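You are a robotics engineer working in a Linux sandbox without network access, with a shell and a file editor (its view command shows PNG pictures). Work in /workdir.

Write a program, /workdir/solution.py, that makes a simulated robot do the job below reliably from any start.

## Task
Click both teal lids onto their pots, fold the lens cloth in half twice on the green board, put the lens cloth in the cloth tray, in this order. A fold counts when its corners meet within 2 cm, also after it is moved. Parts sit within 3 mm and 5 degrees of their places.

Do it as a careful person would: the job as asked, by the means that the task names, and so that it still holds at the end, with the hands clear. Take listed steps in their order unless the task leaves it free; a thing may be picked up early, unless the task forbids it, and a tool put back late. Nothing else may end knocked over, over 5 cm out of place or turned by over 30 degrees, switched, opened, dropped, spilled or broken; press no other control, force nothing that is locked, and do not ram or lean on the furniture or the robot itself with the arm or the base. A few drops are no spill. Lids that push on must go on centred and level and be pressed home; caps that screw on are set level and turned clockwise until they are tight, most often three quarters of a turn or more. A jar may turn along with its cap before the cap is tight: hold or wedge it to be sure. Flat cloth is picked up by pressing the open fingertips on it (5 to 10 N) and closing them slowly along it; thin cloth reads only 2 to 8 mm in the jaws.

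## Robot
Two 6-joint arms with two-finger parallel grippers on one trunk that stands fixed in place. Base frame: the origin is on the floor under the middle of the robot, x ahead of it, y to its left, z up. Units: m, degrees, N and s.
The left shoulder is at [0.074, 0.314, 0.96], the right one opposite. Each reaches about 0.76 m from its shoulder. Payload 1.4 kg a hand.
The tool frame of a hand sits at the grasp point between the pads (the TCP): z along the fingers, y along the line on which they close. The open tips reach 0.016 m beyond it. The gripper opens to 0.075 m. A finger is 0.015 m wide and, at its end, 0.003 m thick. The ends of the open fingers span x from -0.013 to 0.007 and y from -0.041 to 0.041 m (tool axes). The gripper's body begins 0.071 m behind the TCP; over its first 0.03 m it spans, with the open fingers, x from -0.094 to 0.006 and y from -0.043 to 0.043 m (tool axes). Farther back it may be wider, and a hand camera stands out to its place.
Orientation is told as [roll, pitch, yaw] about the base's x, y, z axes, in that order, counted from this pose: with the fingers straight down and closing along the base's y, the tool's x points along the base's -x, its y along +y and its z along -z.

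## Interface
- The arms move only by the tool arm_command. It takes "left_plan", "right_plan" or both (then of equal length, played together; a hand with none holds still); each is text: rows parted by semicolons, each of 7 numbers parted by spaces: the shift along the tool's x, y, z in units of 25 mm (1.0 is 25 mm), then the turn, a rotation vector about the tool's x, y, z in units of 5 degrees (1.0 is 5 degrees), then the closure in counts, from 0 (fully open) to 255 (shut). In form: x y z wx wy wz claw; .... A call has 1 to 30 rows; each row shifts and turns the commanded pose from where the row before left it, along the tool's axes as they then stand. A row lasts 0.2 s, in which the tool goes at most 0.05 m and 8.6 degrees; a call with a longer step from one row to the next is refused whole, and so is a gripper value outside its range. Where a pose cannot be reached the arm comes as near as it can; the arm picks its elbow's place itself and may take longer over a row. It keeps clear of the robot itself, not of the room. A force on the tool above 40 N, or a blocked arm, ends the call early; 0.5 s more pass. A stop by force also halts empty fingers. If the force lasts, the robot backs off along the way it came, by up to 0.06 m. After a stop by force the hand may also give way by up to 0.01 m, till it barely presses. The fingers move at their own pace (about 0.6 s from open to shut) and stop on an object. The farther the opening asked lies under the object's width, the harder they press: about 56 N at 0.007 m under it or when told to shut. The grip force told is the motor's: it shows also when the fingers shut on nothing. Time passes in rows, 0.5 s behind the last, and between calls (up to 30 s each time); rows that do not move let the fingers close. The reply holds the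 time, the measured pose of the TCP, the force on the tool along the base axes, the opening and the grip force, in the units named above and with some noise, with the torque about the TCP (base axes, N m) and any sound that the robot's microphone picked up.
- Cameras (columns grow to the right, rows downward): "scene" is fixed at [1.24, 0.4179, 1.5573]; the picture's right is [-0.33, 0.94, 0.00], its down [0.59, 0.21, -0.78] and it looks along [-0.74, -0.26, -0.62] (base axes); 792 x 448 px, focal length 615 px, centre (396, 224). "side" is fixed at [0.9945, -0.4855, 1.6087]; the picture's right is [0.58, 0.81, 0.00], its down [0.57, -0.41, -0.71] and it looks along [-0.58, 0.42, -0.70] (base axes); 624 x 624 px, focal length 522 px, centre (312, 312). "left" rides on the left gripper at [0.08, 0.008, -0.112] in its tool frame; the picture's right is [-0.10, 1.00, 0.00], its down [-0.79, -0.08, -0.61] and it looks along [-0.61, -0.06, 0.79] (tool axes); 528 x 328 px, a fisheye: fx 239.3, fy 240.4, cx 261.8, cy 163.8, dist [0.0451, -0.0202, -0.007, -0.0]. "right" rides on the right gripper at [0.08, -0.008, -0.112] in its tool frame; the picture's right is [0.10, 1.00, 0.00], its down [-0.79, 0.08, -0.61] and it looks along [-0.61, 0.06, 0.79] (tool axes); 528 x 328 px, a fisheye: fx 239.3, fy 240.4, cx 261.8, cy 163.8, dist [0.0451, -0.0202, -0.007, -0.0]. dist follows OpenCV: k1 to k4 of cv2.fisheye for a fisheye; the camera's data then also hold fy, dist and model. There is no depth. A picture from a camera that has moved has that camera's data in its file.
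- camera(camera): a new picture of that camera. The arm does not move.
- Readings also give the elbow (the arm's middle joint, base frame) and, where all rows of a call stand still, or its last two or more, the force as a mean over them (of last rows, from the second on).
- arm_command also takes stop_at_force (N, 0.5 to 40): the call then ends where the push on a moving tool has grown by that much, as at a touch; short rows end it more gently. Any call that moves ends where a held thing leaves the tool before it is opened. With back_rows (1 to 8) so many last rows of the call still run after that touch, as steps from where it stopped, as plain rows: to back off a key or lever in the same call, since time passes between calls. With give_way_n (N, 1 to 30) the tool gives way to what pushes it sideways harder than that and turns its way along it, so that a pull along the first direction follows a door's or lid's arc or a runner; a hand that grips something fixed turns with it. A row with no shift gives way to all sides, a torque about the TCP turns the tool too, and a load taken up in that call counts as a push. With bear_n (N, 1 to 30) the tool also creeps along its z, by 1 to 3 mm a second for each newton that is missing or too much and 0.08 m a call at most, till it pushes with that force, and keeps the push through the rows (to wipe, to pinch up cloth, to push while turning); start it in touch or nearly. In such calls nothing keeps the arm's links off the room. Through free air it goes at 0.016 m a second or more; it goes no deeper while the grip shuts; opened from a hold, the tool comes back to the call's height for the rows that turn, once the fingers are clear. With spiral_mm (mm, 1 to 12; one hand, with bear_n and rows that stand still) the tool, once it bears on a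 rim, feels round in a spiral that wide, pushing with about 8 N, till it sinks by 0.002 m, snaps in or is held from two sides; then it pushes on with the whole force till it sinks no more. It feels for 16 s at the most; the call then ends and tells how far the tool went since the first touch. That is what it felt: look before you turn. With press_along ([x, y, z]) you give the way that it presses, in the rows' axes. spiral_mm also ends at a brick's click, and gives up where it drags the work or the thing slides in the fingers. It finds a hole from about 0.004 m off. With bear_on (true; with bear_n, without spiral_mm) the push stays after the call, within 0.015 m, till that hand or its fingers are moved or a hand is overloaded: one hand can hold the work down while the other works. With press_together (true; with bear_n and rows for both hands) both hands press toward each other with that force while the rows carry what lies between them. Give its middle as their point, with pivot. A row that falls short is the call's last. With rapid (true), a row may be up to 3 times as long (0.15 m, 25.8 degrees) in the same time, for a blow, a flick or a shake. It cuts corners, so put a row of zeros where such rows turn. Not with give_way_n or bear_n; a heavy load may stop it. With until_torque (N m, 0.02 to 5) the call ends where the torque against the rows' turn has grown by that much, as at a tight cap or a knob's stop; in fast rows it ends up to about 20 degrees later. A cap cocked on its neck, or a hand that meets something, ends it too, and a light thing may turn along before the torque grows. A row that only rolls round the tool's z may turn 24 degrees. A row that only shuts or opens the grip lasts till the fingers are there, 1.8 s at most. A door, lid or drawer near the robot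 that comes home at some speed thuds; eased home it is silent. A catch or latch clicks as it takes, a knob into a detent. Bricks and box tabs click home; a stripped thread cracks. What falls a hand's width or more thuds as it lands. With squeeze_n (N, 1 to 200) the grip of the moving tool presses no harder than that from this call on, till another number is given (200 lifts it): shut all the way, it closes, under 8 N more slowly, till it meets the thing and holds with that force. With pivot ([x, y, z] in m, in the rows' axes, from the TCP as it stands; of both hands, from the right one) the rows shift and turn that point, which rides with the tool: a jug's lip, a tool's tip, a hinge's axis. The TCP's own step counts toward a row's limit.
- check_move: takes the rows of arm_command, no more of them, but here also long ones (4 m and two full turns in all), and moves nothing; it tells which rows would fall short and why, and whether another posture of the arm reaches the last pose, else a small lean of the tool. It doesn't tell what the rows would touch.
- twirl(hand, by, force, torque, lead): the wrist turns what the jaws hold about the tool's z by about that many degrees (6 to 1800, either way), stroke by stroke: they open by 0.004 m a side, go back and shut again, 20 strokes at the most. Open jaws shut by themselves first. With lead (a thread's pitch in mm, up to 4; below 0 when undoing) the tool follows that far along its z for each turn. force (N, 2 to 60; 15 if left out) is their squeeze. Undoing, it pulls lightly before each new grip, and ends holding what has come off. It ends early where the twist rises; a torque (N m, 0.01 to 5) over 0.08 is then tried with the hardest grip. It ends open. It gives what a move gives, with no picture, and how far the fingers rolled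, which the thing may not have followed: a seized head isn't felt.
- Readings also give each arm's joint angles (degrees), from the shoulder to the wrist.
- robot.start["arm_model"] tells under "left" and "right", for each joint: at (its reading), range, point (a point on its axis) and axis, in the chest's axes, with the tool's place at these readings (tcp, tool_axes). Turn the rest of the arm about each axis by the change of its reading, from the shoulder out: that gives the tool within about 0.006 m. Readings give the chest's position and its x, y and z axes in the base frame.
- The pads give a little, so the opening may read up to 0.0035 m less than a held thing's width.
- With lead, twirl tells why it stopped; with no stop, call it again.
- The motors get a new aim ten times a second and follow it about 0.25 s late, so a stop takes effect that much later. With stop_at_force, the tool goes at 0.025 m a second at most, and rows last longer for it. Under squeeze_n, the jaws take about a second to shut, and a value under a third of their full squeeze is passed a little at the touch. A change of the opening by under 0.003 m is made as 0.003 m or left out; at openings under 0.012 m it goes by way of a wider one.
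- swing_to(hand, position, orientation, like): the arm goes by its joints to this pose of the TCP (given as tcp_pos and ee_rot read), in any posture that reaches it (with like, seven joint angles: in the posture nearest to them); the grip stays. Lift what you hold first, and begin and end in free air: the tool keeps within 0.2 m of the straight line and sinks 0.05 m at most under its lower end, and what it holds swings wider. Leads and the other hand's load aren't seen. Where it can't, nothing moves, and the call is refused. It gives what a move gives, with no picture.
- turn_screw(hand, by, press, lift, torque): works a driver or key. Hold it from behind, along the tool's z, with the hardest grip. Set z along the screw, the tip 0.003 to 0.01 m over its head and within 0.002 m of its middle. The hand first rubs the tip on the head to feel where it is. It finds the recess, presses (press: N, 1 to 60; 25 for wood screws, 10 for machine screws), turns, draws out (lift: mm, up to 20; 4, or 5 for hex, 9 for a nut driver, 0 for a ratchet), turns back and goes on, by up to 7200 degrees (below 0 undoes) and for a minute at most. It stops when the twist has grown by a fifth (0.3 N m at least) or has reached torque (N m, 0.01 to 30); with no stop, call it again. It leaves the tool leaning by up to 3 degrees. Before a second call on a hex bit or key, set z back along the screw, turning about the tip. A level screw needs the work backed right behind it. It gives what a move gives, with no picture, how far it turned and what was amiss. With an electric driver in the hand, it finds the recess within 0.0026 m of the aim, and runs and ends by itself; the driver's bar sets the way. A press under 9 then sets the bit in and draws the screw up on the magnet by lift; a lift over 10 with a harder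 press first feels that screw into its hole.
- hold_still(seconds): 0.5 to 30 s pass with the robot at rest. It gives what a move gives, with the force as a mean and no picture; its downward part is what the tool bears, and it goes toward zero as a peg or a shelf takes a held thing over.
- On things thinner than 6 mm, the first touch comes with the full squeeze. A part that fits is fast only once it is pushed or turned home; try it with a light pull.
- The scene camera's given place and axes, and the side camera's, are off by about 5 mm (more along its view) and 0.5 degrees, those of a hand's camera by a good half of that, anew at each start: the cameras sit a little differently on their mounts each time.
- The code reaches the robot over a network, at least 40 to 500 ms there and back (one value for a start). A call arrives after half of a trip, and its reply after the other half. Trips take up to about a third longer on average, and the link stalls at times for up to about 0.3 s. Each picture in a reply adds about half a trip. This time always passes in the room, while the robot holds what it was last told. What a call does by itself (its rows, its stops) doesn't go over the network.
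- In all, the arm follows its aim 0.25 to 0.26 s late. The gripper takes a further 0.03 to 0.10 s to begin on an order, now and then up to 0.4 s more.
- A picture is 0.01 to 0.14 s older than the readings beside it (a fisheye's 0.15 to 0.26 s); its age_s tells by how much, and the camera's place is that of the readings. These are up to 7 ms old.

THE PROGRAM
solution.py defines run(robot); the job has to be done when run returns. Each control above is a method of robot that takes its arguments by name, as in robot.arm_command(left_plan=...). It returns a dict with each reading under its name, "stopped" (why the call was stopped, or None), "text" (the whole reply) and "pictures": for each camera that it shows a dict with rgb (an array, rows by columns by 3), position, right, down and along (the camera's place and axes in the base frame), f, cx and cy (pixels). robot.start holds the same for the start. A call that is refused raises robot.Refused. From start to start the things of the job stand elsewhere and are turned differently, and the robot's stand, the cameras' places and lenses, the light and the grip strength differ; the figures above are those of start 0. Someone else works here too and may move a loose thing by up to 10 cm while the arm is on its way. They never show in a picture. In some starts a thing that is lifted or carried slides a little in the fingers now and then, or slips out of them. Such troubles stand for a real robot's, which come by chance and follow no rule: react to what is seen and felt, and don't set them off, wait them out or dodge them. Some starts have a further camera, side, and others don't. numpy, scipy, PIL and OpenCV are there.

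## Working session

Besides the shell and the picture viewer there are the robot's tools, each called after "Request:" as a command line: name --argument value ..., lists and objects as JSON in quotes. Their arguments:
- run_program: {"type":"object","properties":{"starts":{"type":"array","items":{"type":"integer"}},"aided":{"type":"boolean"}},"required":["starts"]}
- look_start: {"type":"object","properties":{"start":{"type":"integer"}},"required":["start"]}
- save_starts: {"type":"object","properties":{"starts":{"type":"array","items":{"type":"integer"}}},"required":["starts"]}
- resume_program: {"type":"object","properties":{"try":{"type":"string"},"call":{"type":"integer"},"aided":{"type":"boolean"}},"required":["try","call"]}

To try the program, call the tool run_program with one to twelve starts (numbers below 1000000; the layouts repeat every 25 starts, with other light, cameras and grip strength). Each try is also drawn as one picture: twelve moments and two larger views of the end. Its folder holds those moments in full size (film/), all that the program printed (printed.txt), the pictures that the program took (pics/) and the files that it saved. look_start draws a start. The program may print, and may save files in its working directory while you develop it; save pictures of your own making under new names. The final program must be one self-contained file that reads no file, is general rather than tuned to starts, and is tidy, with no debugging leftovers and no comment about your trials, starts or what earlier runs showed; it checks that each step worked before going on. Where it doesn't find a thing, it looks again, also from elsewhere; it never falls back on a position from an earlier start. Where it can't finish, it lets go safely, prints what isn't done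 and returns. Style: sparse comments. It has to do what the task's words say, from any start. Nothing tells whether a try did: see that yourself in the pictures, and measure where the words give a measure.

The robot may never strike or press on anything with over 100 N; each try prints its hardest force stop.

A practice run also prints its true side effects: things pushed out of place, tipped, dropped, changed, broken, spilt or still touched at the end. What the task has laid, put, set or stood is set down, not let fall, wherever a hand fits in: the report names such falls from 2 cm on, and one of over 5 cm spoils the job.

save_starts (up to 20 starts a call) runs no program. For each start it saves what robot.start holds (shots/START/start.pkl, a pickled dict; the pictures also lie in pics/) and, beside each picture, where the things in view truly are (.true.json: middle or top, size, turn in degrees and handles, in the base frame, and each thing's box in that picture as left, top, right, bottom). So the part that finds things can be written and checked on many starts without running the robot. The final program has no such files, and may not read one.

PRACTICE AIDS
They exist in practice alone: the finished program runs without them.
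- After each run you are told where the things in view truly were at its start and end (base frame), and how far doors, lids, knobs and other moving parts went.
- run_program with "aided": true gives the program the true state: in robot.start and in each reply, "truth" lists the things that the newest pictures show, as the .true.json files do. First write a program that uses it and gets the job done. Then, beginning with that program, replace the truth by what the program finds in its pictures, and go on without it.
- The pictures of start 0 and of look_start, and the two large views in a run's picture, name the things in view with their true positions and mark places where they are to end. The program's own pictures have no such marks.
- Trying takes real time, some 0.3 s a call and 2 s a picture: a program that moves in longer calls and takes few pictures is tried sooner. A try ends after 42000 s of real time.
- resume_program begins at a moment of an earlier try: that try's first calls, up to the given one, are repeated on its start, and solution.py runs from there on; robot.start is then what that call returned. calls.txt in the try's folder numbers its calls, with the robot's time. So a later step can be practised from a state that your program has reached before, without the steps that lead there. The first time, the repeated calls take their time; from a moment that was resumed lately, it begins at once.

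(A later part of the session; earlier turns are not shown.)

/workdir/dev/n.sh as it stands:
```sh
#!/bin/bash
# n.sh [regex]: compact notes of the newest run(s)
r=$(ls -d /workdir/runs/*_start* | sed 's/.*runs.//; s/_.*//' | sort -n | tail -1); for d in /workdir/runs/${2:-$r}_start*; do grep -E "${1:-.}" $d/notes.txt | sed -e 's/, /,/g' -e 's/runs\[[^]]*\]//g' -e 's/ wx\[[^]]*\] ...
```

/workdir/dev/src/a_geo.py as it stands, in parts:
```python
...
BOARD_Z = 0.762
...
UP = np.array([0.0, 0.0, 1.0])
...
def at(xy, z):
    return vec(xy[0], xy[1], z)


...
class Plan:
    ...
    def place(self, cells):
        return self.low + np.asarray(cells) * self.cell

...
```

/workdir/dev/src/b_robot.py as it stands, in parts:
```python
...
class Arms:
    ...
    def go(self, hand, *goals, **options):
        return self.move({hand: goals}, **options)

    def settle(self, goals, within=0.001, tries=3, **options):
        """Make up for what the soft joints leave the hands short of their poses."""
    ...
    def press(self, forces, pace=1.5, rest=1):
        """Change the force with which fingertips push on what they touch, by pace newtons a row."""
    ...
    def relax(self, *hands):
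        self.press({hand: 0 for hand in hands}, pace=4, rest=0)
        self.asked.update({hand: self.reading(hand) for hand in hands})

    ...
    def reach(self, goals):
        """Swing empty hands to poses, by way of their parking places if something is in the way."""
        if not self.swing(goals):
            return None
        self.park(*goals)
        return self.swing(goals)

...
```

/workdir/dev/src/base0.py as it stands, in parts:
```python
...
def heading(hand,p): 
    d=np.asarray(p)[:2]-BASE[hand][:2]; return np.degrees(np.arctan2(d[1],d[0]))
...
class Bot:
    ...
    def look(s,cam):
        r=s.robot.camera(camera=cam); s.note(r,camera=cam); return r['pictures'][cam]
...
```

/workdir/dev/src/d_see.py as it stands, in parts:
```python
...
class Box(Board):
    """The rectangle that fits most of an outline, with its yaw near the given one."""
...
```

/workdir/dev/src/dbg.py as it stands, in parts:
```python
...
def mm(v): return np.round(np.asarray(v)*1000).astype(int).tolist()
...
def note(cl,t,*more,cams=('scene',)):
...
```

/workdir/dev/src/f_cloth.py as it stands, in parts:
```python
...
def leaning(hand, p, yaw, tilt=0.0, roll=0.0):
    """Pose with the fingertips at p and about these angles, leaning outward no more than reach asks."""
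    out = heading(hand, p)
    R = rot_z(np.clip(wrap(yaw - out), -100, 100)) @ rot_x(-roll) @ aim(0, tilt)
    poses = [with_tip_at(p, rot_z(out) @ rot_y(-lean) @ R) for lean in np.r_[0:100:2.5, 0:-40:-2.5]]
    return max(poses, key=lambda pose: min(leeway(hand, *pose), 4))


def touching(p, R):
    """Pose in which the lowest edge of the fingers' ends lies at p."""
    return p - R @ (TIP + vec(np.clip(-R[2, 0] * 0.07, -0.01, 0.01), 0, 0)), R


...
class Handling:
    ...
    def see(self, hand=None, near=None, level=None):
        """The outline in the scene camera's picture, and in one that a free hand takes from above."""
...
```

```bash
cd /workdir/dev; python3 st.py - 182; C=220 ./n.sh 'closeup|tray|SLIP' 182
```

```text
   0 lids@88 pTp s386 F^pp s266 Fpp s285 l l H4[200] H3[217] Q22[262] Q17[293] TT20[320]| t t521
   2 lids@109 pTmmp s372 F^p s251 F X[193]did not spread flat| pTTmp s392 F^p s262 Fpp s286 l l H17[338] H17[355] Q25[398] Q26[422] X[423]the corners do not mee| pTmp s388 F^mp s245 Fpp s281 l l H9[571] H7[588] Q13[633] Q11[664] TT13[692]| t t1138
   5 lids@70 mpTTTp s377 F^p s290 F X[170]did not spread flat| pTp s385 F^p s265 Fpp s269 l l H5[298] H4[315] X[351]was drawn out of shape| mmmm X[418]would not be pinched u| pTp s349 F^mp s266 Fmpmp s278 l l H33[578] X[579]the first fold is unev| t t954
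   8 lids@71 pTmpp s366 F^mp s249 F X[177]did not spread flat| mpTp s392 F^mp s276 Fpp s283 l l H1[327] H2[344] Q14[390] Q15[421] TT13[450]| t t665
   9 lids@73 pTp s343 F^ X[124]out of reach in row 1 | pTTT X[180]no corner came out| pTp s244 F^p s276 F X[271]did not spread flat| pTTp s257 F^p s241 F X[371]did not spread flat| pTp s366 F^mp s258 Fpp s270 l l H13[516] H12[533] Q38[579] X[580]the folded cloth is no| t t1006
  10 lids@100 mpTTmp s357 F^p s260 Fpp s288 l l H10[235] H5[252] Q9[296] Q9[327] TT11[355]| t t559
  11 lids@199 mpTp s365 F^p s263 Fpp s271 l l H5[267] H6[284] X[321]was drawn out of shape| pTTp s306 F^ X[402]out of reach in row 1 | pTTmpp s292 F^pp s247 Fpp s262 l l H12[585] H13[602] Q10[647] Q8[678] TT7[711]| t t1334
  16 lids@116 pTp s341 F^mp s277 F X[192]did not spread flat| pTp s391 F^p s271 Fpp s282 l l H4[316] H2[333] Q26[378] Q21[409] TT23[440]| t t676
  20 lids@68 pTTp s336 F^p s275 F X[150]did not spread flat| pTp s368 F^p s256 F X[243]did not spread flat| pTp s389 F^mp s254 Fpp s291 l l H6[383] H5[400] Q22[446] Q19[477] TT31[505]| X[506]the folded cloth is no| t t776
  21 lids@250 mpTp s383 F^p s258 Fpp s258 l l X[332]the first fold is off | mpTp s379 F^p s261 Fmpmp s259 l l H19[486] H19[503] H29[527] Q57[566] Q53[597] TT47[628]| X[629]the folded cloth is no| t t988
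  24 lids@165 pTp s352 F^p s256 F X[222]did not spread flat| pTmmp s321 F^p s225 F X[341]did not spread flat| pTp s386 F^mp s242 Fpp s269 l l H10[480] H7[497] H11[520] Q71[558] Q69[582] X[583]the corners do not mee| t t934
  42  t 
[284] closeup 7 0.02
[320] tray box[152,159] at[-73,607] yaw3 rag4 jut 506 GAP 20 rel[[1,-5,-3],[-6,4,12],[2,1,-6],[4,0,-4]] open 0.26 top 11
[320] in tray [2,16] out -19
[325] closeup 6 0.02
[318] closeup 11 0.02
[355] tray box[157,161] at[-57,527] yaw2 rag6 jut 427 GAP 11 rel[[-3,-4,1],[-5,-1,2],[4,4,-2],[4,1,-1]] open 0.26 top 17
[355] in tray [4,16] out -13
[360] closeup 8 0.02
[321] SLIP the cloth was drawn out of shape [[-40,398],[-1,228],[27,26],[4,110]] open 0.33 top 29 l:w0.0017
[402] SLIP out of reach in row 1 (row 1: the arm would meet the other arm; short by 0.041 m and 3.0 degrees) [[-130,-189],[2,-33],[-150,174],[-14,59]] open 0.41 top 41 l:w0.0027
[669] closeup 2 0.02
[711] tray box[158,156] at[-55,540] yaw-2 rag1 jut 438 GAP 7 rel[[-2,-2,2],[3,2,-1],[-1,1,-2],[-1,-2,1]] open 0.26 top 9
[711] in tray [0,17] out -18
[716] closeup 6 0.02
[192] SLIP the cloth did not spread flat [[-23,220],[-118,130],[-151,-151],[70,-70]] open 0.66 top 50 l:w0.0019
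[400] closeup 8 0.14
[440] tray box[151,160] at[-47,555] yaw10 rag2 jut 454 GAP 23 rel[[3,-4,-2],[-5,8,14],[-1,-2,-6],[2,-1,-5]] open 0.26 top 13
[440] in tray [5,17] out -16
[445] closeup 5 0.02
[193] SLIP the cloth did not spread flat [[16,156],[-149,152],[-179,-119],[84,-111]] open 0.67 top 24 l:w0.0018
[420] closeup 7 0.16
[423] SLIP the corners do not meet [[-25,42],[-35,57],[-22,39],[-21,48]] open 0.26 top 15
[655] closeup 5 0.02
[692] tray box[157,160] at[-64,529] yaw13 rag2 jut 427 GAP 13 rel[[2,-3,-1],[3,5,7],[-3,-1,-4],[-3,0,-3]] open 0.26 top 7
[692] in tray [-4,15] out -17
[697] closeup 3 0.02
[150] SLIP the cloth did not spread flat [[50,177],[-127,134],[-159,-154],[77,-134]] open 0.76 top 21 l:w0.0018
[243] SLIP the cloth did not spread flat [[61,130],[-153,142],[-153,-143],[96,-141]] open 0.71 top 33 l:w0.002
[468] closeup 10 0.02
[505] tray box[159,182] at[-117,583] yaw12 rag9 jut 492 GAP 31 rel[[7,-5,1],[-1,20,10],[-4,-8,-6],[-2,-7,-5]] open 0.26 top 16
[506] SLIP the folded cloth is not square [[-25,501],[-21,528],[-13,504],[-23,502]] open 0.26 top 16
[332] SLIP the first fold is off the middle [[-24,202],[-64,214],[17,-88],[-14,-111]] open 0.5 top 23
[588] closeup 8 0.05
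[628] tray box[165,162] at[-36,540] yaw-10 rag9 jut 439 GAP 47 rel[[3,-7,4],[-28,11,10],[14,0,-8],[11,-3,-6]] open 0.26 top 22
[629] SLIP the folded cloth is not square [[29,460],[-13,470],[17,453],[26,456]] open 0.26 top 22
[222] SLIP the cloth did not spread flat [[-213,-113],[-136,147],[-252,-127],[56,-172]] open 0.49 top 27 l:w0.0018
[341] SLIP the cloth did not spread flat [[0,191],[79,-99],[-117,-115],[-164,139]] open 0.66 top 27 l:w0.0018
[580] closeup 23 0.22
[583] SLIP the corners do not meet [[-24,39],[-27,34],[-51,12],[-87,68]] open 0.26 top 32
[170] SLIP the cloth did not spread flat [[54,140],[-136,110],[-156,-171],[84,-146]] open 0.74 top 25 l:w0.002
[351] SLIP the cloth was drawn out of shape [[41,24],[24,225],[-17,399],[21,112]] open 0.28 top 27 l:w0.0018
[418] SLIP the cloth would not be pinched up [[-40,112],[-123,-27],[-23,-178],[-108,57]] open 0.28 top 36
[579] SLIP the first fold is uneven [[4,-117],[26,192],[2,214],[26,-91]] open 0.5 top 15
[177] SLIP the cloth did not spread flat [[-138,-136],[-154,149],[-29,19],[96,-78]] open 0.56 top 30 l:w0.0022
[412] closeup 9 0.01
[450] tray box[174,156] at[-56,554] yaw3 rag2 jut 452 GAP 13 rel[[2,-1,0],[0,4,8],[-2,-1,-4],[-1,-2,-3]] open 0.27 top 5
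[450] in tray [5,20] out -15
[455] closeup 7 0.02
[124] SLIP out of reach in row 1 (row 1: the arm would meet the other arm; short by 0.02 m and 5.0 degrees) [[42,25],[-164,203],[27,15],[-150,-172]] open 0.43 top 28 l:w0.0016
[180] SLIP no corner came out [[-103,-117],[-51,-238],[-65,-143],[-68,-35]] open 0.28 top 49 r:w0.0027
[271] SLIP the cloth did not spread flat [[43,-104],[-166,-146],[-110,133],[-34,170]] open 0.63 top 27 l:w0.0019
[371] SLIP the cloth did not spread flat [[-177,150],[-9,-26],[-107,-74],[-145,-142]] open 0.29 top 44 l:w0.0016
[580] SLIP the folded cloth is not square [[16,60],[3,25],[10,46],[-3,40]] open 0.26 top 34
```

```bash
cd /workdir/dev; python3 v.py raw 3 520 182_0:284,325 182_16:400,445 182_8:455 182_11:716
```

```text
(no output)
```

View /workdir/dev/s1.png

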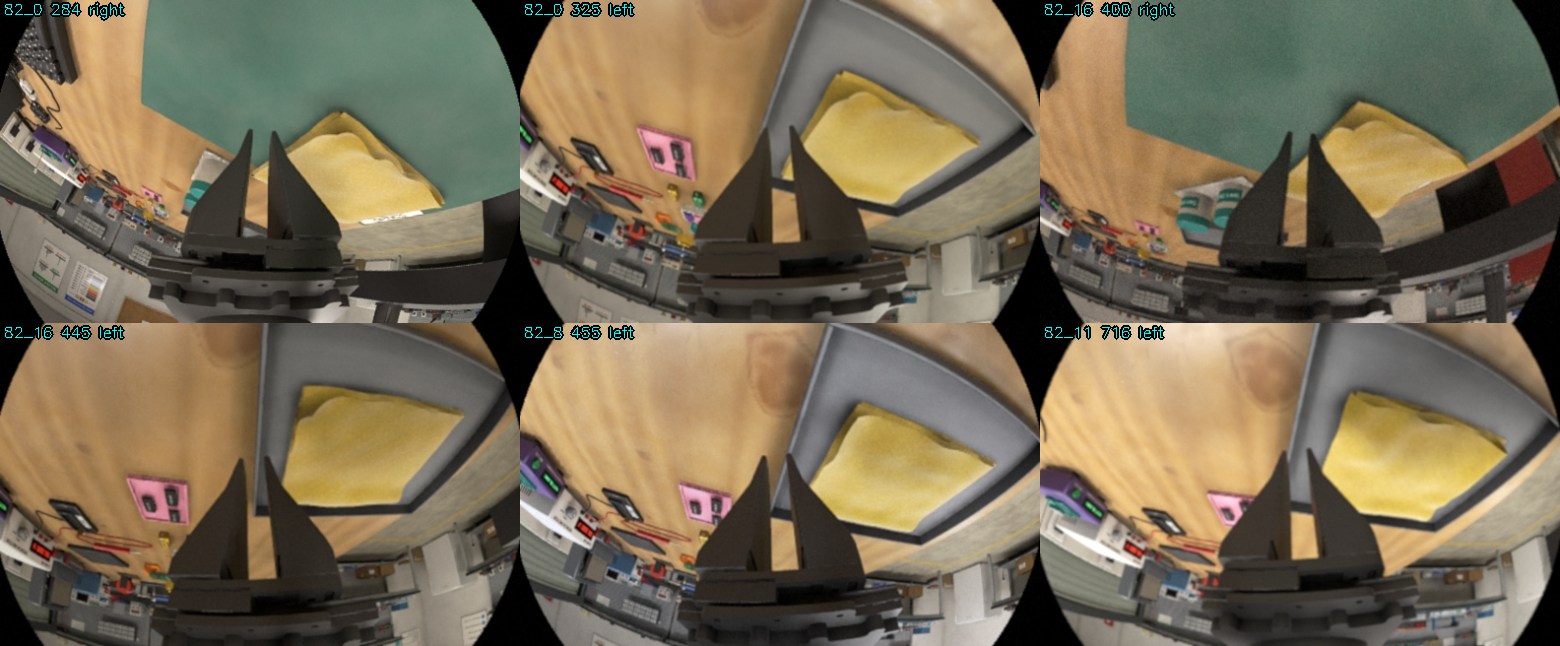

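```bash
cd /workdir/runs; ls -d 1[5-8]* | sed 's/_start.*//' | uniq -c | awk '{printf "%s(%s) ",$2,$1}'; echo; for d in $(ls -d 1[6-8]*); do r=${d%%_*}; n=$(ls -d ${r}_* | wc -l); if [ $n = 1 ]; then echo "== $d $(tail -1 $d/solution.py 2>/dev/null | cut -c1-200)"; grep -E 'GAP|corners' $d/notes.txt | cut -c1-170 | sed 's/box.*GAP/GAP/' | head -6; fi; done | head -90; cat /workdir/dev/cs.py
```

```text
150(2) 151(2) 152(1) 153(2) 154(1) 155(1) 156(1) 157(1) 158(1) 159(1) 160(1) 161(1) 162(1) 163(1) 164(1) 165(1) 166(1) 167(1) 168(1) 169(1) 170(1) 171(1) 172(1) 173(1) 174(1) 175(12) 176(12) 177(1) 178(1) 179(12) 180(1) 181(12) 182(12) 
== 160_start8     arms,board=begin(robot); cl=Cloth(arms,board); cl=J(arms,board); reheld(cl); guarded(lambda:(cl.halve(),cl.quarter(7,35,(.003,.015))))
[63] t388 laid GAP 13 rel[[-8,-2],[2,1],[3,0],[4,0]] open 0.25 top 27 l:w0.0019 r:w0.0016
[71] t407 quarter GAP 9 rel[[-6,0],[3,4],[2,-1],[1,-2]] open 0.27 top 10
== 161_start8     arms,board=begin(robot); cl=Cloth(arms,board); cl=J(arms,board); reheld(cl); guarded(lambda:(lay2(cl),khang(cl)))
[4] t389 laid GAP 12 rel[[-4,-5],[-5,4],[4,1],[5,0]] open 0.23 top 29 l:w0.0019 r:w0.0016
[12] t408 quarter GAP 10 rel[[-4,-5],[-4,4],[3,1],[4,0]] open 0.25 top 21
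== 162_start8     arms,board=begin(robot); cl=Cloth(arms,board); cl=J(arms,board); reheld(cl); guarded(lambda:khang(cl))
[30] t448 hang 177 GAP 16 rel[[-2,-2,2],[-3,3,6],[2,2,-1],[3,-4,-7]] open 0.1 top 261 l:w0.0029
[34] t454 hang GAP 16 rel[[-2,-3,1],[-3,1,7],[2,3,0],[2,0,-8]] open 0.09 top 265 l:w0.0029
[38] t458 hang GAP 15 rel[[-2,-3,1],[0,1,7],[2,3,-1],[1,-1,-8]] open 0.13 top 148 l:w0.0029
[42] t462 laid GAP 16 rel[[-4,-1],[-4,4],[3,1],[4,-4]] open 0.25 top 28 l:w0.0029
[49] t472 tray GAP 9 rel[[-2,-3],[-4,4],[2,2],[3,-2]] open 0.26 top 4
== 163_start8     arms,board=begin(robot); cl=Cloth(arms,board); cl=J(arms,board); guarded(lambda:probe(cl))
== 164_start7     arms,board=begin(robot); cl=Cloth(arms,board); reheld(cl); guarded(lambda:(cl.fold(),cl.put_away()))
== 165_start10     arms,board=begin(robot); cl=Cloth(arms,board); reheld(cl); guarded(lambda:(cl.fold(),cl.put_away()))
[55] t349 laid tip [30, 184] GAP 48 rel[[-10,6],[-18,4],[21,18],[6,-27]] open 0.28 top 30 l:w0.0018 r:w0.0018
[65] t365 quarter GAP 46 rel[[-5,2],[-16,3],[19,19],[3,-24]] open 0.28 top 26
== 166_start10     arms,board=begin(robot); cl=Cloth(arms,board); reheld(cl); cl.OFF_MIDDLE=0; guarded(lambda:(cl.fold(),cl.put_away()))
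[57] t351 laid tip [32, 185] GAP 51 rel[[-12,2],[-18,13],[18,12],[13,-28]] open 0.28 top 38 l:w0.0018 r:w0.0018
[67] t367 quarter GAP 44 rel[[-9,-3],[-17,11],[15,15],[11,-23]] open 0.29 top 28
[87] t394 hang GAP 307 rel[[18,-46,131],[9,-46,139],[-38,14,-127],[11,78,-142]] open 0.13 top 288 l:w0.0014
[92] t405 laid GAP 228 rel[[-80,45],[-90,49],[70,-18],[100,-76]] open 0.33 top 32 l:w0.0014
[103] t417 tray GAP 228 rel[[-78,46],[-87,54],[68,-21],[98,-79]] open 0.33 top 31
== 167_start10     arms,board=begin(robot); cl=Cloth(arms,board); reheld(cl); guarded(lambda:(cl.fold(),cl.put_away()))
[54] t345 laid tip [33, 185] GAP 221 rel[[-13,106],[-7,-115],[28,-91],[-8,100]] open 0.31 top 40 l:w0.0021 r:w0.0018
[64] t362 quarter GAP 216 rel[[-11,102],[-8,-114],[28,-90],[-9,101]] open 0.33 top 40
== 168_start7     arms,board=begin(robot); cl=Cloth(arms,board); reheld(cl); guarded(lambda:(cl.fold(),cl.put_away()))
== 169_start8     arms,board=begin(robot); cl=Cloth(arms,board); reheld(cl); guarded(lambda:trials(cl,[(.03,7,10,-10,0,5),(.024,7,10,-10,0,5),(.03,12,10,-10,0,5),(.045,12,10,-10,0,5),(.045,7,0,0,0,5),(.045,7,10,-10
== 170_start7     arms,board=begin(robot); cl=Cloth(arms,board); reheld(cl); guarded(lambda:trials(cl,[(.03,7,10,-10,0,5),(.024,7,10,-10,0,5),(.03,12,10,-10,0,5),(.045,12,10,-10,0,5),(.045,7,0,0,0,5),(.045,7,10,-10
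== 171_start10     arms,board=begin(robot); cl=Cloth(arms,board); reheld(cl); guarded(lambda:(cl.fold(),cl.put_away()))
== 172_start7     arms,board=begin(robot); cl=Cloth(arms,board); reheld(cl); guarded(lambda:(cl.fold(),cl.put_away()))
[74] t360 laid tip [27, 183] GAP 84 rel[[-11,5],[-26,-4],[-20,-4],[57,3]] open 0.24 top 52 r:w0.0017 l:w0.0023
[84] t376 quarter GAP 83 rel[[-10,5],[-26,-3],[-21,-5],[56,3]] open 0.28 top 21
[104] t404 hang GAP 253 rel[[7,-14,63],[-6,-12,55],[-2,-24,61],[2,50,-180]] open 0.14 top 256 l:w0.0032
[109] t415 laid GAP 136 rel[[-3,28],[-12,38],[-14,24],[29,-91]] open 0.23 top 30 l:w0.0032
[116] t425 tray GAP 142 rel[[-5,41],[-12,38],[-13,18],[29,-97]] open 0.24 top 29
== 173_start7     arms,board=begin(robot); cl=Cloth(arms,board); reheld(cl); guarded(lambda:(cl.fold(),cl.put_away()))
== 174_start7     arms,board=begin(robot); cl=Cloth(arms,board); reheld(cl); cl.RIDGE=.06; strip=cl.strip_place(); AGAIN[:]=["strip"]; guarded(lambda:cl.halve(strip)); arms.look("scene"); arms.robot.say("TRIAL",str
== 177_start16     arms,board=begin(robot); cl=Cloth(arms,board); reheld(cl); guarded(lambda:ptest(cl,"stroke"))
[7] t359 hang before GAP 32 rel[[6,0,-4],[-2,13,18],[-1,-7,-8],[-3,-5,-7]] open 0.26 top 28
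[12] t369 hang stroke0.014 GAP 24 rel[[4,1,-2],[1,9,12],[-2,-6,-6],[-4,-4,-5]] open 0.26 top 20
[18] t377 hang stroke0.009 GAP 18 rel[[3,2,1],[3,8,6],[-3,-6,-4],[-4,-4,-3]] open 0.26 top 14
[23] t384 hang stroke0.005 GAP 29 rel[[11,-1,2],[15,1,2],[-14,-1,-2],[-13,1,-2]] open 0.28 top 17
[29] t398 hang end GAP 29 rel[[11,-1,2],[15,1,2],[-14,-1,-2],[-13,1,-2]] open 0.28 top 17
== 178_start16     arms,board=begin(robot); cl=Cloth(arms,board); reheld(cl); guarded(lambda:ptest(cl,"pat"))
[7] t359 hang before GAP 32 rel[[6,0,-4],[-2,13,18],[-1,-7,-8],[-3,-5,-7]] open 0.26 top 28
[14] t369 hang pat0.05 GAP 22 rel[[4,2,-1],[1,9,11],[-2,-6,-5],[-3,-4,-4]] open 0.26 top 19
[21] t377 hang pat0.03 GAP 15 rel[[3,2,2],[3,7,3],[-3,-6,-2],[-4,-4,-2]] open 0.26 top 12
[28] t384 hang pat0.018 GAP 16 rel[[2,3,2],[4,8,1],[-3,-6,-2],[-4,-4,-1]] open 0.26 top 12
[34] t398 hang end GAP 16 rel[[2,3,2],[4,8,1],[-3,-6,-2],[-4,-4,-1]] open 0.26 top 12
== 180_start5     arms,board=begin(robot); cl=Cloth(arms,board); reheld(cl); guarded(lambda:ptest(cl,(.006,.004,.002)))
[7] t582 hang before GAP 24 rel[[0,-6,-4],[-10,13,3],[3,-6,4],[7,-2,-2]] open 0.26 top 15
[19] t600 hang stroke0.006 [-2, -1, 5] [-2, 1, 8] GAP 22 rel[[0,-5,-4],[-10,12,2],[3,-5,4],[7,-2,-2]] open 0.26 top 15
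[25] t608 hang stroke0.004 [0, -1, 3] [-3, 2, 4] GAP 17 rel[[-8,-1,-1],[0,8,1],[8,-8,1],[0,2,-1]] open 0.28 top 17
[31] t616 hang stroke0.002 [1, -1, 1] [-6, 3, 1] GAP 42 rel[[-21,4,-3],[20,0,8],[15,-10,-3],[-14,6,-3]] open 0.29 top 28
[37] t623 hang pat0.022 z5 GAP 41 rel[[-21,4,-3],[19,0,8],[15,-10,-3],[-14,6,-3]] open 0.3 top 27
[43] t629 hang pat0.011 z6 GAP 41 rel[[-21,4,-3],[19,0,8],[15,-10,-3],[-14,6,-3]] open 0.3 top 27
import sys,re,glob
exec(open('/workdir/dev/v.py').read().split("if __name__")[0])
for a in sys.argv[1:]:
  for f in sorted(glob.glob(f'/workdir/runs/{a}_start*/notes.txt')):
    run=f.split('/')[3]; ns=[int(x) for x in re.findall(r'\[(\d+)\] t\d+ +closeup',open(f).read())]
    if not ns: continue
    L=logs(run); P=pics(run); B=boardof(run)
    for n in ns:
        n,c,v=[p for p in P if p[0]<=n][-1]; T=np.array([t for t in L[n]['truth'] if t['name']=='lens cloth'][0]['own_corners']); G=norm(T[:,None]-T[None]).max()
        if G>.06: continue
        try: s=corner_faults(v,T[:,:2].mean(0),T[:,2].min()+.002,B.yaw+135)
        except Trouble: continue
        print('%s G%2d z%2d'%(f"{run.replace('start','')}:{n}{c[0]}",G*1000,np.ptp(T[:,2])*1000),'e%d s%d'%(s[0]*1000,s[1]*100),end=' | ')
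```

```bash
cd /workdir/dev; python3 fo.py 2 182 | cut -c1-330
```

```text
0:173 j16 w22 r139/-25 
    Q22[262] wx[162,162] wy[164,158] rag2 [[1,-6,-2],[-7,5,13],[2,1,-7],[4,1,-5]] 
    Q17[293] wx[164,164] wy[164,159] rag2 [[-1,-6,-2],[-4,4,11],[1,0,-5],[3,1,-4]] w25 
    T20[320] wx[153,150] wy[160,159] rag4 [[1,-5,-3],[-6,4,12],[2,1,-6],[4,0,-4]]
2:310 j12 w21 r144/-25 
    Q25[398] wx[158,153] wy[160,154] rag2 [[4,-7,-2],[-10,10,10],[1,-4,-5],[5,2,-4]] 
    Q26[422]    [[4,-8,-3],[-10,11,10],[1,-5,-4],[5,1,-4]]
2:542 j11 w21 r144/-25 
    Q13[633] wx[157,154] wy[158,150] rag3 [[0,-8,-1],[3,2,7],[0,1,-3],[-2,5,-2]] 
    Q11[664] wx[157,156] wy[159,153] rag3 [[0,-7,-2],[2,2,5],[0,0,-2],[-1,4,-1]] w24 
    T13[692] wx[158,157] wy[160,160] rag2 [[2,-3,-1],[3,5,7],[-3,-1,-4],[-3,0,-3]]
5:269 j18 w18
5:529 j25
8:300 j14 w19 r146/-22 
    Q14[390] wx[164,168] wy[158,160] rag3 [[3,0,-1],[2,5,8],[-3,-3,-4],[-2,-2,-4]] 
    Q15[421] wx[164,168] wy[160,160] rag3 [[3,0,-1],[2,5,8],[-3,-3,-4],[-2,-2,-4]] w48 
    T13[450] wx[170,176] wy[156,155] rag2 [[2,-1,0],[0,4,8],[-2,-1,-4],[-1,-2,-3]]
9:487 j15 w19 r147/-5 
    Q38[579] wx[170,163] wy[174,147] rag10 [[-3,-18,-3],[3,3,2],[-9,-3,-3],[9,17,4]]
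10:207 j10 w18 r150/-25 
    Q9[296] wx[160,155] wy[162,158] rag2 [[-2,-5,0],[-4,0,1],[2,3,-2],[3,2,0]] 
    Q9[327] wx[160,160] wy[164,162] rag2 [[-2,-5,0],[-4,0,1],[2,3,-2],[3,2,0]] w24 
    T11[355] wx[155,160] wy[162,159] rag6 [[-3,-4,1],[-5,-1,2],[4,4,-2],[4,1,-1]]
11:237 j18 w17
11:557 j10 w17 r144/-2 
    Q10[647] wx[160,161] wy[159,156] rag3 [[-1,-2,3],[3,-1,2],[0,5,-6],[-2,-2,2]] 
    Q8[678] wx[159,160] wy[158,155] rag2 [[-1,-2,2],[4,-1,0],[0,5,-2],[-2,-2,1]] w36 
    T7[711] wx[156,159] wy[157,155] rag1 [[-2,-2,2],[3,2,-1],[-1,1,-2],[-1,-2,1]]
16:290 j14 w19 r142/-18 
    Q26[378] wx[163,162] wy[165,162] rag2 [[5,-7,-2],[-4,9,15],[-1,-4,-7],[1,1,-7]] 
    Q21[409] wx[163,161] wy[165,162] rag2 [[3,-6,-1],[-2,7,13],[-2,-3,-6],[1,2,-6]] w26 
    T23[440] wx[151,151] wy[160,158] rag2 [[3,-4,-2],[-5,8,14],[-1,-2,-6],[2,-1,-5]]
20:354 j14 w18 r143/-25 
    Q22[446] wx[161,164] wy[161,160] rag1 [[4,-2,5],[2,9,9],[-3,-4,-8],[-3,-3,-7]] 
    Q19[477] wx[161,166] wy[160,160] rag2 [[5,-2,2],[1,8,9],[-3,-4,-6],[-3,-2,-5]] w28 
    T31[505] wx[151,164] wy[188,163] rag9 [[7,-5,1],[-1,20,10],[-4,-8,-6],[-2,-7,-5]]
21:307
21:441 j18 w86 w24 r117/0 
    Q57[566] wx[164,167] wy[154,157] rag2 [[4,-5,10],[-36,3,7],[19,3,-9],[13,-1,-9]] 
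    Q53[597] wx[163,168] wy[158,156] rag3 [[3,-8,6],[-32,4,11],[17,4,-8],[12,0,-8]] w22 
    T47[628] wx[159,179] wy[163,158] rag9 [[3,-7,4],[-28,11,10],[14,0,-8],[11,-3,-6]]
24:450 j9 w88 w22 r139/5 
    Q71[558] wx[164,158] wy[166,156] rag5 [[-4,-27,4],[-38,32,12],[22,0,-8],[20,-5,-8]] 
    Q69[582]    [[-4,-27,6],[-39,30,2],[23,1,-4],[20,-4,-4]]
```

```bash
cd /workdir/runs; for s in 0 16 20 8 2; do echo "-- $s"; grep -E ' pat |faces' 182_start$s/notes.txt | tail -5 | cut -c1-80 | tr '\n' '|'; echo; done; grep -n -A16 'def ptest' 178_start16/solution.py | cut -c1-240; cd ../dev;  python3 v.py raw 3 520 182_16:371-378 | tail -3; cat /workdir/runs/182_start16/calls.txt | sed -n '366,410p' | cut -c1-50 | tr '\n' ';' | cut -c1-1500
```

```text
-- 0
[231] t369    faces z 3 [0, 0, -1] w 0.0022|[267] t424    pat [[1, -1, 5]]|[272] t430    pat [[2, -1, 6]]|[277] t436    pat [[1, 0, 5]]|[305] t484    faces z 3 [-1, 0, 0] w 0.0025|
-- 16
[347] t531    faces z 1 [1, 0, 0] w 0.0019|[383] t582    pat [[1, 0, 7]]|[388] t588    pat [[1, 2, 7]]|[393] t594    pat [[2, 1, 7]]|[423] t643    faces z 2 [1, 0, 0] w 0.0026|
-- 20
[414] t641    faces z 6 [0, 0, 1] w 0.0018|[451] t697    pat [[2, 2, 7]]|[456] t703    pat [[0, 1, 8]]|[461] t709    pat [[2, 1, 7]]|[490] t756    faces z 4 [0, 1, 0] w 0.0028|
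-- 8
[357] t522    faces z 3 [0, 0, 0] w 0.0019|[395] t577    pat [[0, 0, 7]]|[400] t583    pat [[1, 2, 7]]|[405] t589    pat [[0, 1, 7]]|[434] t634    faces z 3 [0, 0, 0] w 0.0048|
-- 2
[601] t991    faces z 3 [0, 0, 0] w 0.0021|[638] t1042    pat [[0, 1, 3]]|[643] t1048    pat [[1, 0, 3]]|[648] t1055    pat [[1, -2, 3]]|[678] t1105    faces z 5 [1, 0, 1] w 0.0024|
1784:def ptest(cl,mode):
1785-    a=cl.arms; B=cl.board
1786-    box=Box(cl.see('left',level=PILE_Z).rim,B.yaw); gap(cl,'before')
1787-    K=box.place(box.half*(1,-1)); way=box.yaw-45; hand='left'
1788-    def pose(d,z,s=0): 
1789-        p=at(K-d*toward(way)+s*toward(way+90),BOARD_Z+z); return (*touching(p,leaning(hand,p,way,20)[1]),0.025)
1790-    if mode=='stroke':
1791-        for z in (0.014,0.009,0.005):
1792-            a.reach({hand:pose(.08,.06)}); a.go(hand,pose(.08,z+.002),step=.015,rest=1); a.settle({hand:pose(.08,z+.002)},.001,2)
1793-            a.go(hand,pose(0,z),pose(-.015,z+.005),pose(-.02,.05),step=.012,rest=1); gap(cl,f'stroke{z}')
1794-    else:
1795-        for d in (.05,.03,.018):
1796-            a.reach({hand:pose(d,.05)}); a.go(hand,pose(d,.004),step=.012,rest=1); a.settle({hand:pose(d,.003)},.001,1); a.press({hand:-3*UP}); a.relax(hand); a.go(hand,pose(d,.05),step=.015,rest=1); gap(cl,f'pat{d}')
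1797-    a.park(hand); closeups(cl,box); gap(cl,'end')
1798-def run(robot):
1799-    global LIMIT
1800-    arms,board=begin(robot); cl=Cloth(arms,board); reheld(cl); guarded(lambda:ptest(cl,"pat"))
366 554.6 s arm_command;367 560.2 s arm_command;368 561.1 s arm_command;369 561.1 s camera;370 562.5 s hold_still;371 562.6 s camera;372 564.4 s arm_command;373 566.6 s arm_command;374 566.7 s camera;375 566.9 s check_move;376 569.9 s arm_command;377 571.2 s hold_still;378 571.3 s camera;379 574.1 s arm_command;380 577.3 s arm_command;381 579.7 s arm_command;382 580.5 s arm_command;383 582.0 s arm_command;384 583.0 s arm_command;385 584.2 s arm_command;386 586.0 s arm_command;387 586.8 s arm_command;388 588.2 s arm_command;389 589.0 s arm_command;390 590.2 s arm_command;391 592.1 s arm_command;392 592.9 s arm_command;393 594.3 s arm_command;394 595.1 s arm_command;395 596.3 s arm_command;396 599.5 s arm_command;397 604.0 s arm_command;398 605.7 s arm_command;399 607.0 s hold_still;400 607.1 s camera;401 608.2 s arm_command;402 612.9 s arm_command;403 613.7 s arm_command;404 613.8 s camera;405 614.6 s camera;406 614.9 s check_move;407 620.5 s arm_command;408 621.8 s hold_still;409 621.9 s camera;410 628.0 s arm_command;
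```

```bash
cd /workdir/dev; cat > src/g_p.py <<'E'
def gap(cl,t): note(cl,'hang',t)
def ptest(cl,steps,hand='left',level=BOARD_Z):
    a=cl.arms; B=cl.board
    box=Box(cl.see('left',level=level+.003).rim,B.yaw); gap(cl,'before')
    def pose(ix,iy,z,w):
        p=at(box.place((box.half-(ix,iy))*(1,-1)),level+z); return (*touching(p,leaning(hand,p,heading(hand,p))[1]),w)
    for k,(ix,iy,F,hold,w) in enumerate(steps):
        if not k: a.reach({hand:pose(ix,iy,.1,w)})
        a.go(hand,pose(ix,iy,.04,w),pose(ix,iy,.004,w),step=.015,rest=1); a.settle({hand:pose(ix,iy,.002,w)},.001,1); a.press({hand:-F*UP},pace=2)
        if hold: a.reply=a.robot.hold_still(seconds=hold)
        z=mm(a.pose(hand)[0]-pose(ix,iy,0,w)[0]); a.look(hand); gap(cl,f'down {z}')
        a.relax(hand); a.go(hand,pose(ix,iy,.05,w),step=.017,rest=1); gap(cl,f'up {ix,iy,F,hold,w}')
    a.reply=a.robot.hold_still(seconds=10); gap(cl,'end')
E
./x 'reheld(cl); guarded(lambda:ptest(cl,[(.038,.038,10,0,.014),(.024,.024,10,0,.014),(.013,.013,10,0,.014),(.013,.013,10,20,.014)]))' g_p.py
```

```text
built
```

Request:
resume_program --try "182_start0" --call 263 --aided true

```text
start 0: the program ran to its end; ended at 497 s after 47 calls; force stops 0; side effects: none; picture: runs/183_start0/film.png
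truly, at the start (base frame, m): lens pad holder middle [0.554, 0.279, 0.774], turned -89.0 degrees; teal lid middle [0.434, 0.369, 0.756], turned -79.0 degrees; teal lid middle [0.454, 0.281, 0.756], turned -73.0 degrees; lens cloth middle [0.469, -0.308, 0.77], its own corners [[0.567, -0.278, 0.751], [0.519, -0.367, 0.751], [0.489, -0.356, 0.781], [0.36, -0.224, 0.751]], 30% lying open; green board top [0.494, -0.007, 0.762], turned -92.0 degrees; cloth tray top [0.45, 0.581, 0.754], turned -89.0 degrees; green board middle [0.494, -0.007, 0.756], turned -92.0 degrees; cloth tray middle [0.45, 0.581, 0.76], turned -89.0 degrees
truly, at the end (base frame, m): lens pad holder middle [0.55, 0.279, 0.774], turned -90.0 degrees; teal lid middle [0.551, 0.239, 0.797], turned -97.0 degrees; teal lid middle [0.55, 0.319, 0.797], turned -67.0 degrees; lens cloth middle [0.442, 0.108, 0.765], its own corners [[0.513, 0.028, 0.766], [0.51, 0.037, 0.778], [0.515, 0.034, 0.763], [0.517, 0.034, 0.764]], 25% lying open; green board top [0.494, -0.007, 0.762], turned -92.0 degrees; cloth tray top [0.45, 0.581, 0.754], turned -89.0 degrees; green board middle [0.494, -0.007, 0.756], turned -92.0 degrees; antistatic bag middle [0.38, -0.56, 0.761], turned -100.0 degrees; cordless keyboard middle [0.845, 0.025, 0.764], turned -92.0 degrees; relay middle [0.649, -0.296, 0.765], turned -82.0 degrees; grey instrument box middle [0.215, -0.725, 0.845], turned -86.0 degrees; antistatic bag middle [0.55, -0.535, 0.77], turned -78.0 degrees; relay middle [0.685, -0.291, 0.765], turned -82.0 degrees; water bottle middle [0.798, -0.212, 0.864], turned -125.0 degrees; terminal block middle [0.657, -0.338, 0.76], turned -82.0 degrees; stubby power driver middle [0.493, -0.675, 0.772], turned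 -28.0 degrees
```

```bash
cd /workdir/dev; C=170 ./n.sh '.'
```

```text
[7] hang before GAP 22 rel[[1,-6,-2],[-7,5,13],[2,1,-7],[4,1,-5]] open 0.25 top 20
[14] hang down [-1,0,3] GAP 23 rel[[1,-5,-2],[-8,5,13],[3,0,-7],[5,1,-5]] open 0.25 top 20
[17] hang up (0.038,0.038,10,0,0.014) GAP 22 rel[[1,-6,-3],[-7,5,13],[2,1,-6],[4,1,-5]] open 0.25 top 20
[23] hang down [2,0,4] GAP 8 rel[[-2,-5,2],[0,2,3],[0,0,-3],[2,2,-2]] open 0.25 top 13
[26] hang up (0.024,0.024,10,0,0.014) GAP 18 rel[[0,-6,-2],[-5,5,12],[1,1,-5],[3,1,-4]] open 0.25 top 18
[32] hang down [-1,2,3] GAP 8 rel[[-2,-5,0],[-1,3,1],[0,1,-1],[2,2,0]] open 0.25 top 14
[35] hang up (0.013,0.013,10,0,0.014) GAP 17 rel[[0,-6,-2],[-4,4,11],[1,1,-5],[3,1,-4]] open 0.25 top 17
[42] hang down [0,-2,3] GAP 8 rel[[-2,-6,0],[-1,2,1],[0,2,-1],[2,2,0]] open 0.25 top 14
[45] hang up (0.013,0.013,10,20,0.014) GAP 16 rel[[-1,-5,-2],[-4,4,10],[1,1,-5],[3,1,-4]] open 0.25 top 16
[47] hang end GAP 16 rel[[-1,-5,-2],[-4,4,10],[1,1,-5],[3,1,-4]] open 0.25 top 16
```

```bash
cd /workdir/dev; python3 v.py raw 3 520 183_0:6,13,22,31 182_0:284,230
```

```text
(no output)
```

View /workdir/dev/s1.png

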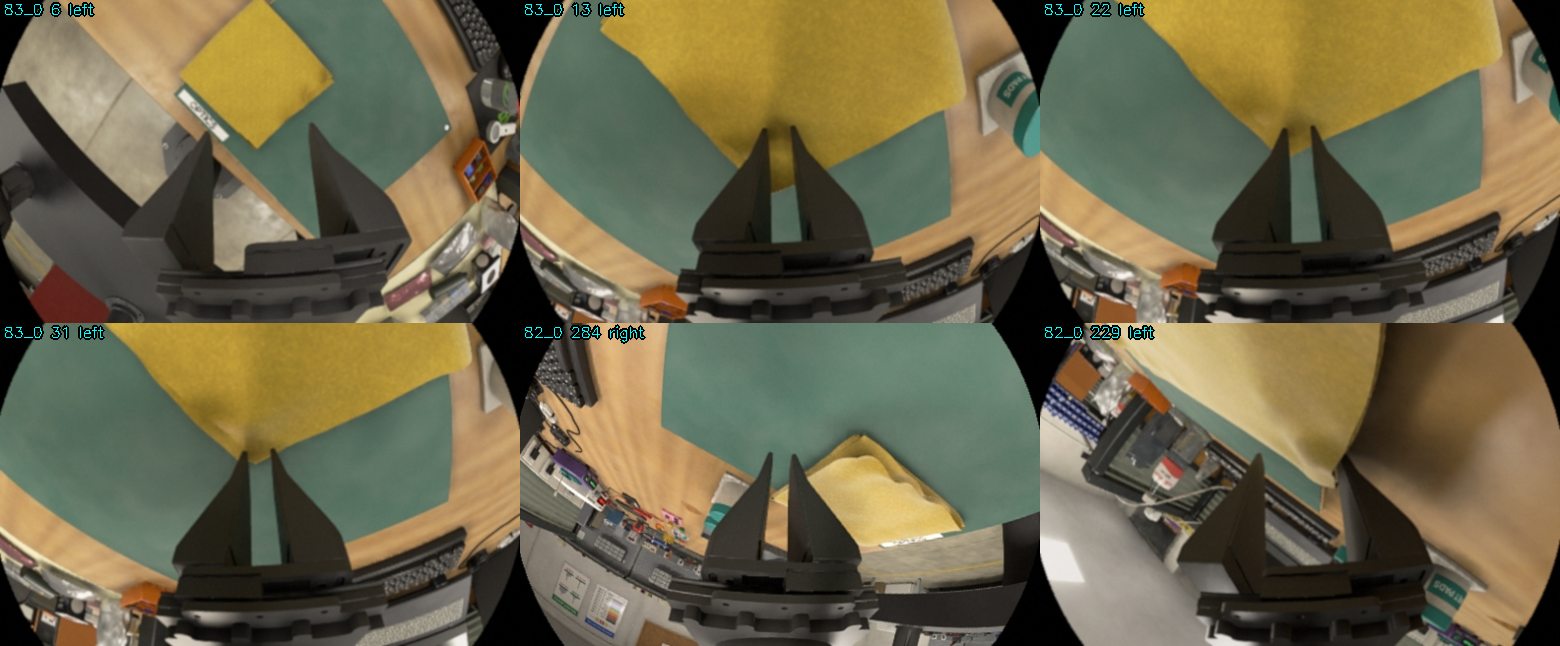

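```bash
cd /workdir/dev; ./x 'reheld(cl); guarded(lambda:ptest(cl,[(.07,.012,5,0,.014),(.05,.012,5,0,.014),(.033,.012,5,0,.014),(.016,.012,5,0,.014),(.012,.035,5,0,.014),(.012,.06,5,0,.014),(.008,.008,5,0,.006)]))' g_p.py
```

```text
built
```

Request:
resume_program --try "182_start0" --call 263 --aided true

```text
start 0: the program ran to its end; ended at 501 s after 73 calls; force stops 0; side effects: none; picture: runs/184_start0/film.png
truly, at the start (base frame, m): lens pad holder middle [0.554, 0.279, 0.774], turned -89.0 degrees; teal lid middle [0.434, 0.369, 0.756], turned -79.0 degrees; teal lid middle [0.454, 0.281, 0.756], turned -73.0 degrees; lens cloth middle [0.469, -0.308, 0.77], its own corners [[0.567, -0.278, 0.751], [0.519, -0.367, 0.751], [0.489, -0.356, 0.781], [0.36, -0.224, 0.751]], 30% lying open; green board top [0.494, -0.007, 0.762], turned -92.0 degrees; cloth tray top [0.45, 0.581, 0.754], turned -89.0 degrees; green board middle [0.494, -0.007, 0.756], turned -92.0 degrees; cloth tray middle [0.45, 0.581, 0.76], turned -89.0 degrees
truly, at the end (base frame, m): lens pad holder middle [0.55, 0.279, 0.774], turned -90.0 degrees; teal lid middle [0.551, 0.239, 0.797], turned -97.0 degrees; teal lid middle [0.55, 0.319, 0.797], turned -67.0 degrees; lens cloth middle [0.442, 0.108, 0.764], its own corners [[0.514, 0.028, 0.766], [0.512, 0.038, 0.774], [0.515, 0.034, 0.763], [0.517, 0.034, 0.764]], 25% lying open; green board top [0.494, -0.007, 0.762], turned -92.0 degrees; cloth tray top [0.45, 0.581, 0.754], turned -89.0 degrees; green board middle [0.494, -0.007, 0.756], turned -92.0 degrees; antistatic bag middle [0.38, -0.56, 0.761], turned -100.0 degrees; cordless keyboard middle [0.845, 0.025, 0.764], turned -92.0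 degrees; relay middle [0.649, -0.296, 0.765], turned -82.0 degrees; grey instrument box middle [0.215, -0.725, 0.845], turned -86.0 degrees; relay middle [0.685, -0.291, 0.765], turned -82.0 degrees; antistatic bag middle [0.55, -0.535, 0.77], turned -78.0 degrees; water bottle middle [0.798, -0.212, 0.864], turned -125.0 degrees; terminal block middle [0.657, -0.338, 0.76], turned -82.0 degrees; open parts tray middle [0.675, -0.335, 0.767], turned -82.0 degrees
```

```bash
cd /workdir/dev; C=170 ./n.sh '.'
```

```text
[7] hang before GAP 22 rel[[1,-6,-2],[-7,5,13],[2,1,-7],[4,1,-5]] open 0.25 top 20
[14] hang down [0,0,5] GAP 22 rel[[1,-6,-2],[-7,5,13],[2,1,-6],[4,1,-4]] open 0.25 top 20
[17] hang up (0.07,0.012,5,0,0.014) GAP 22 rel[[1,-6,-2],[-7,5,13],[2,1,-6],[4,1,-4]] open 0.25 top 20
[23] hang down [0,-2,6] GAP 22 rel[[1,-6,-2],[-7,6,13],[2,0,-6],[4,0,-4]] open 0.25 top 20
[26] hang up (0.05,0.012,5,0,0.014) GAP 21 rel[[0,-6,-3],[-6,5,13],[2,0,-6],[4,0,-5]] open 0.25 top 20
[32] hang down [0,0,5] GAP 15 rel[[-1,-5,-1],[-3,3,9],[1,0,-5],[3,1,-4]] open 0.25 top 14
[35] hang up (0.033,0.012,5,0,0.014) GAP 19 rel[[0,-6,-3],[-5,4,13],[1,1,-6],[3,1,-5]] open 0.25 top 19
[41] hang down [1,-1,4] GAP 9 rel[[-1,-5,-1],[0,3,3],[-1,1,-2],[1,1,-1]] open 0.25 top 14
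[44] hang up (0.016,0.012,5,0,0.014) GAP 16 rel[[-1,-5,-2],[-2,4,10],[1,1,-5],[3,1,-4]] open 0.25 top 16
[50] hang down [-1,1,5] GAP 11 rel[[-2,-5,0],[1,4,6],[0,0,-3],[2,1,-2]] open 0.25 top 14
[53] hang up (0.012,0.035,5,0,0.014) GAP 16 rel[[-1,-5,-2],[-2,4,10],[1,1,-5],[3,1,-4]] open 0.25 top 16
[59] hang down [1,-1,5] GAP 18 rel[[-1,-6,-1],[-1,6,11],[0,0,-7],[2,0,-4]] open 0.25 top 18
[62] hang up (0.012,0.06,5,0,0.014) GAP 16 rel[[-1,-5,-2],[-2,4,10],[1,1,-5],[3,1,-4]] open 0.25 top 16
[68] hang down [-1,1,4] GAP 10 rel[[-1,-6,0],[-3,4,1],[1,1,-1],[3,1,0]] open 0.25 top 14
[71] hang up (0.008,0.008,5,0,0.006) GAP 13 rel[[0,-6,-1],[-3,4,7],[0,1,-4],[2,1,-3]] open 0.25 top 14
[73] hang end GAP 13 rel[[0,-6,-1],[-3,4,7],[0,1,-4],[2,1,-3]] open 0.25 top 14
```

```bash
cd /workdir/dev; sed -i "s/; a.look(hand); gap(cl,f'down {z}')/; gap(cl,f'down {z}')/" src/g_p.py; ./x 'reheld(cl); guarded(lambda:ptest(cl,[(.018,.018,5,0,.006),(.008,.008,5,0,.006),(.008,.008,5,0,.006),(.003,.003,5,0,.006),(.006,.006,10,0,.0)]))' g_p.py
```

```text
built
```

Request:
resume_program --try "182_start0" --call 263 --aided true

```text
start 0: the program ran to its end; ended at 475 s after 45 calls; force stops 0; side effects: none; picture: runs/185_start0/film.png
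truly, at the start (base frame, m): lens pad holder middle [0.554, 0.279, 0.774], turned -89.0 degrees; teal lid middle [0.434, 0.369, 0.756], turned -79.0 degrees; teal lid middle [0.454, 0.281, 0.756], turned -73.0 degrees; lens cloth middle [0.469, -0.308, 0.77], its own corners [[0.567, -0.278, 0.751], [0.519, -0.367, 0.751], [0.489, -0.356, 0.781], [0.36, -0.224, 0.751]], 30% lying open; green board top [0.494, -0.007, 0.762], turned -92.0 degrees; cloth tray top [0.45, 0.581, 0.754], turned -89.0 degrees; green board middle [0.494, -0.007, 0.756], turned -92.0 degrees; cloth tray middle [0.45, 0.581, 0.76], turned -89.0 degrees
truly, at the end (base frame, m): lens pad holder middle [0.55, 0.279, 0.774], turned -90.0 degrees; teal lid middle [0.551, 0.239, 0.797], turned -97.0 degrees; teal lid middle [0.55, 0.319, 0.797], turned -67.0 degrees; lens cloth middle [0.442, 0.108, 0.765], its own corners [[0.512, 0.028, 0.768], [0.51, 0.039, 0.778], [0.515, 0.033, 0.763], [0.516, 0.035, 0.764]], 25% lying open; green board top [0.494, -0.007, 0.762], turned -92.0 degrees; cloth tray top [0.45, 0.581, 0.754], turned -89.0 degrees; green board middle [0.494, -0.007, 0.756], turned -92.0 degrees; antistatic bag middle [0.38, -0.56, 0.761], turned -100.0 degrees; cordless keyboard middle [0.845, 0.025, 0.764], turned -92.0 degrees; relay middle [0.649, -0.296, 0.765], turned -82.0 degrees; relay middle [0.685, -0.291, 0.765], turned -82.0 degrees; grey instrument box middle [0.215, -0.725, 0.845], turned -86.0 degrees; water bottle middle [0.798, -0.212, 0.864], turned -125.0 degrees; antistatic bag middle [0.55, -0.535, 0.77], turned -78.0 degrees; terminal block middle [0.657, -0.338, 0.76], turned -82.0 degrees; open parts tray middle [0.675, -0.335, 0.767], turned -82.0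 degrees
```

```bash
cd /workdir/dev; C=170 ./n.sh '.'
```

```text
[7] hang before GAP 22 rel[[1,-6,-2],[-7,5,13],[2,1,-7],[4,1,-5]] open 0.25 top 20
[12] hang down [0,0,5] GAP 10 rel[[-1,-6,0],[-2,4,2],[1,0,-2],[3,1,-1]] open 0.25 top 13
[15] hang up (0.018,0.018,5,0,0.006) GAP 17 rel[[0,-7,-2],[-5,5,10],[1,1,-5],[3,1,-4]] open 0.25 top 16
[19] hang down [2,0,4] GAP 20 rel[[0,-6,-4],[-5,6,12],[2,0,-5],[3,1,-4]] open 0.25 top 16
[22] hang up (0.008,0.008,5,0,0.006) GAP 18 rel[[0,-7,-2],[-5,5,11],[1,1,-5],[3,1,-4]] open 0.25 top 17
[26] hang down [1,0,4] GAP 17 rel[[-1,-6,-4],[-3,5,10],[1,0,-4],[3,1,-3]] open 0.25 top 14
[29] hang up (0.008,0.008,5,0,0.006) GAP 17 rel[[0,-6,-2],[-4,5,10],[1,0,-5],[3,1,-4]] open 0.25 top 16
[33] hang down [-1,0,2] GAP 20 rel[[-1,-6,-5],[-4,5,13],[2,0,-5],[3,1,-4]] open 0.25 top 17
[36] hang up (0.003,0.003,5,0,0.006) GAP 17 rel[[-2,-6,1],[-3,5,10],[2,-1,-6],[2,1,-5]] open 0.25 top 16
[40] hang down [-1,0,2] GAP 19 rel[[-1,-6,-4],[-3,5,11],[2,-1,-4],[3,2,-3]] open 0.25 top 15
[43] hang up (0.006,0.006,10,0,0.0) GAP 17 rel[[-1,-6,0],[-3,5,10],[2,-1,-5],[3,1,-4]] open 0.25 top 16
[45] hang end GAP 17 rel[[-1,-6,0],[-3,5,10],[2,-1,-5],[3,1,-4]] open 0.25 top 16
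```

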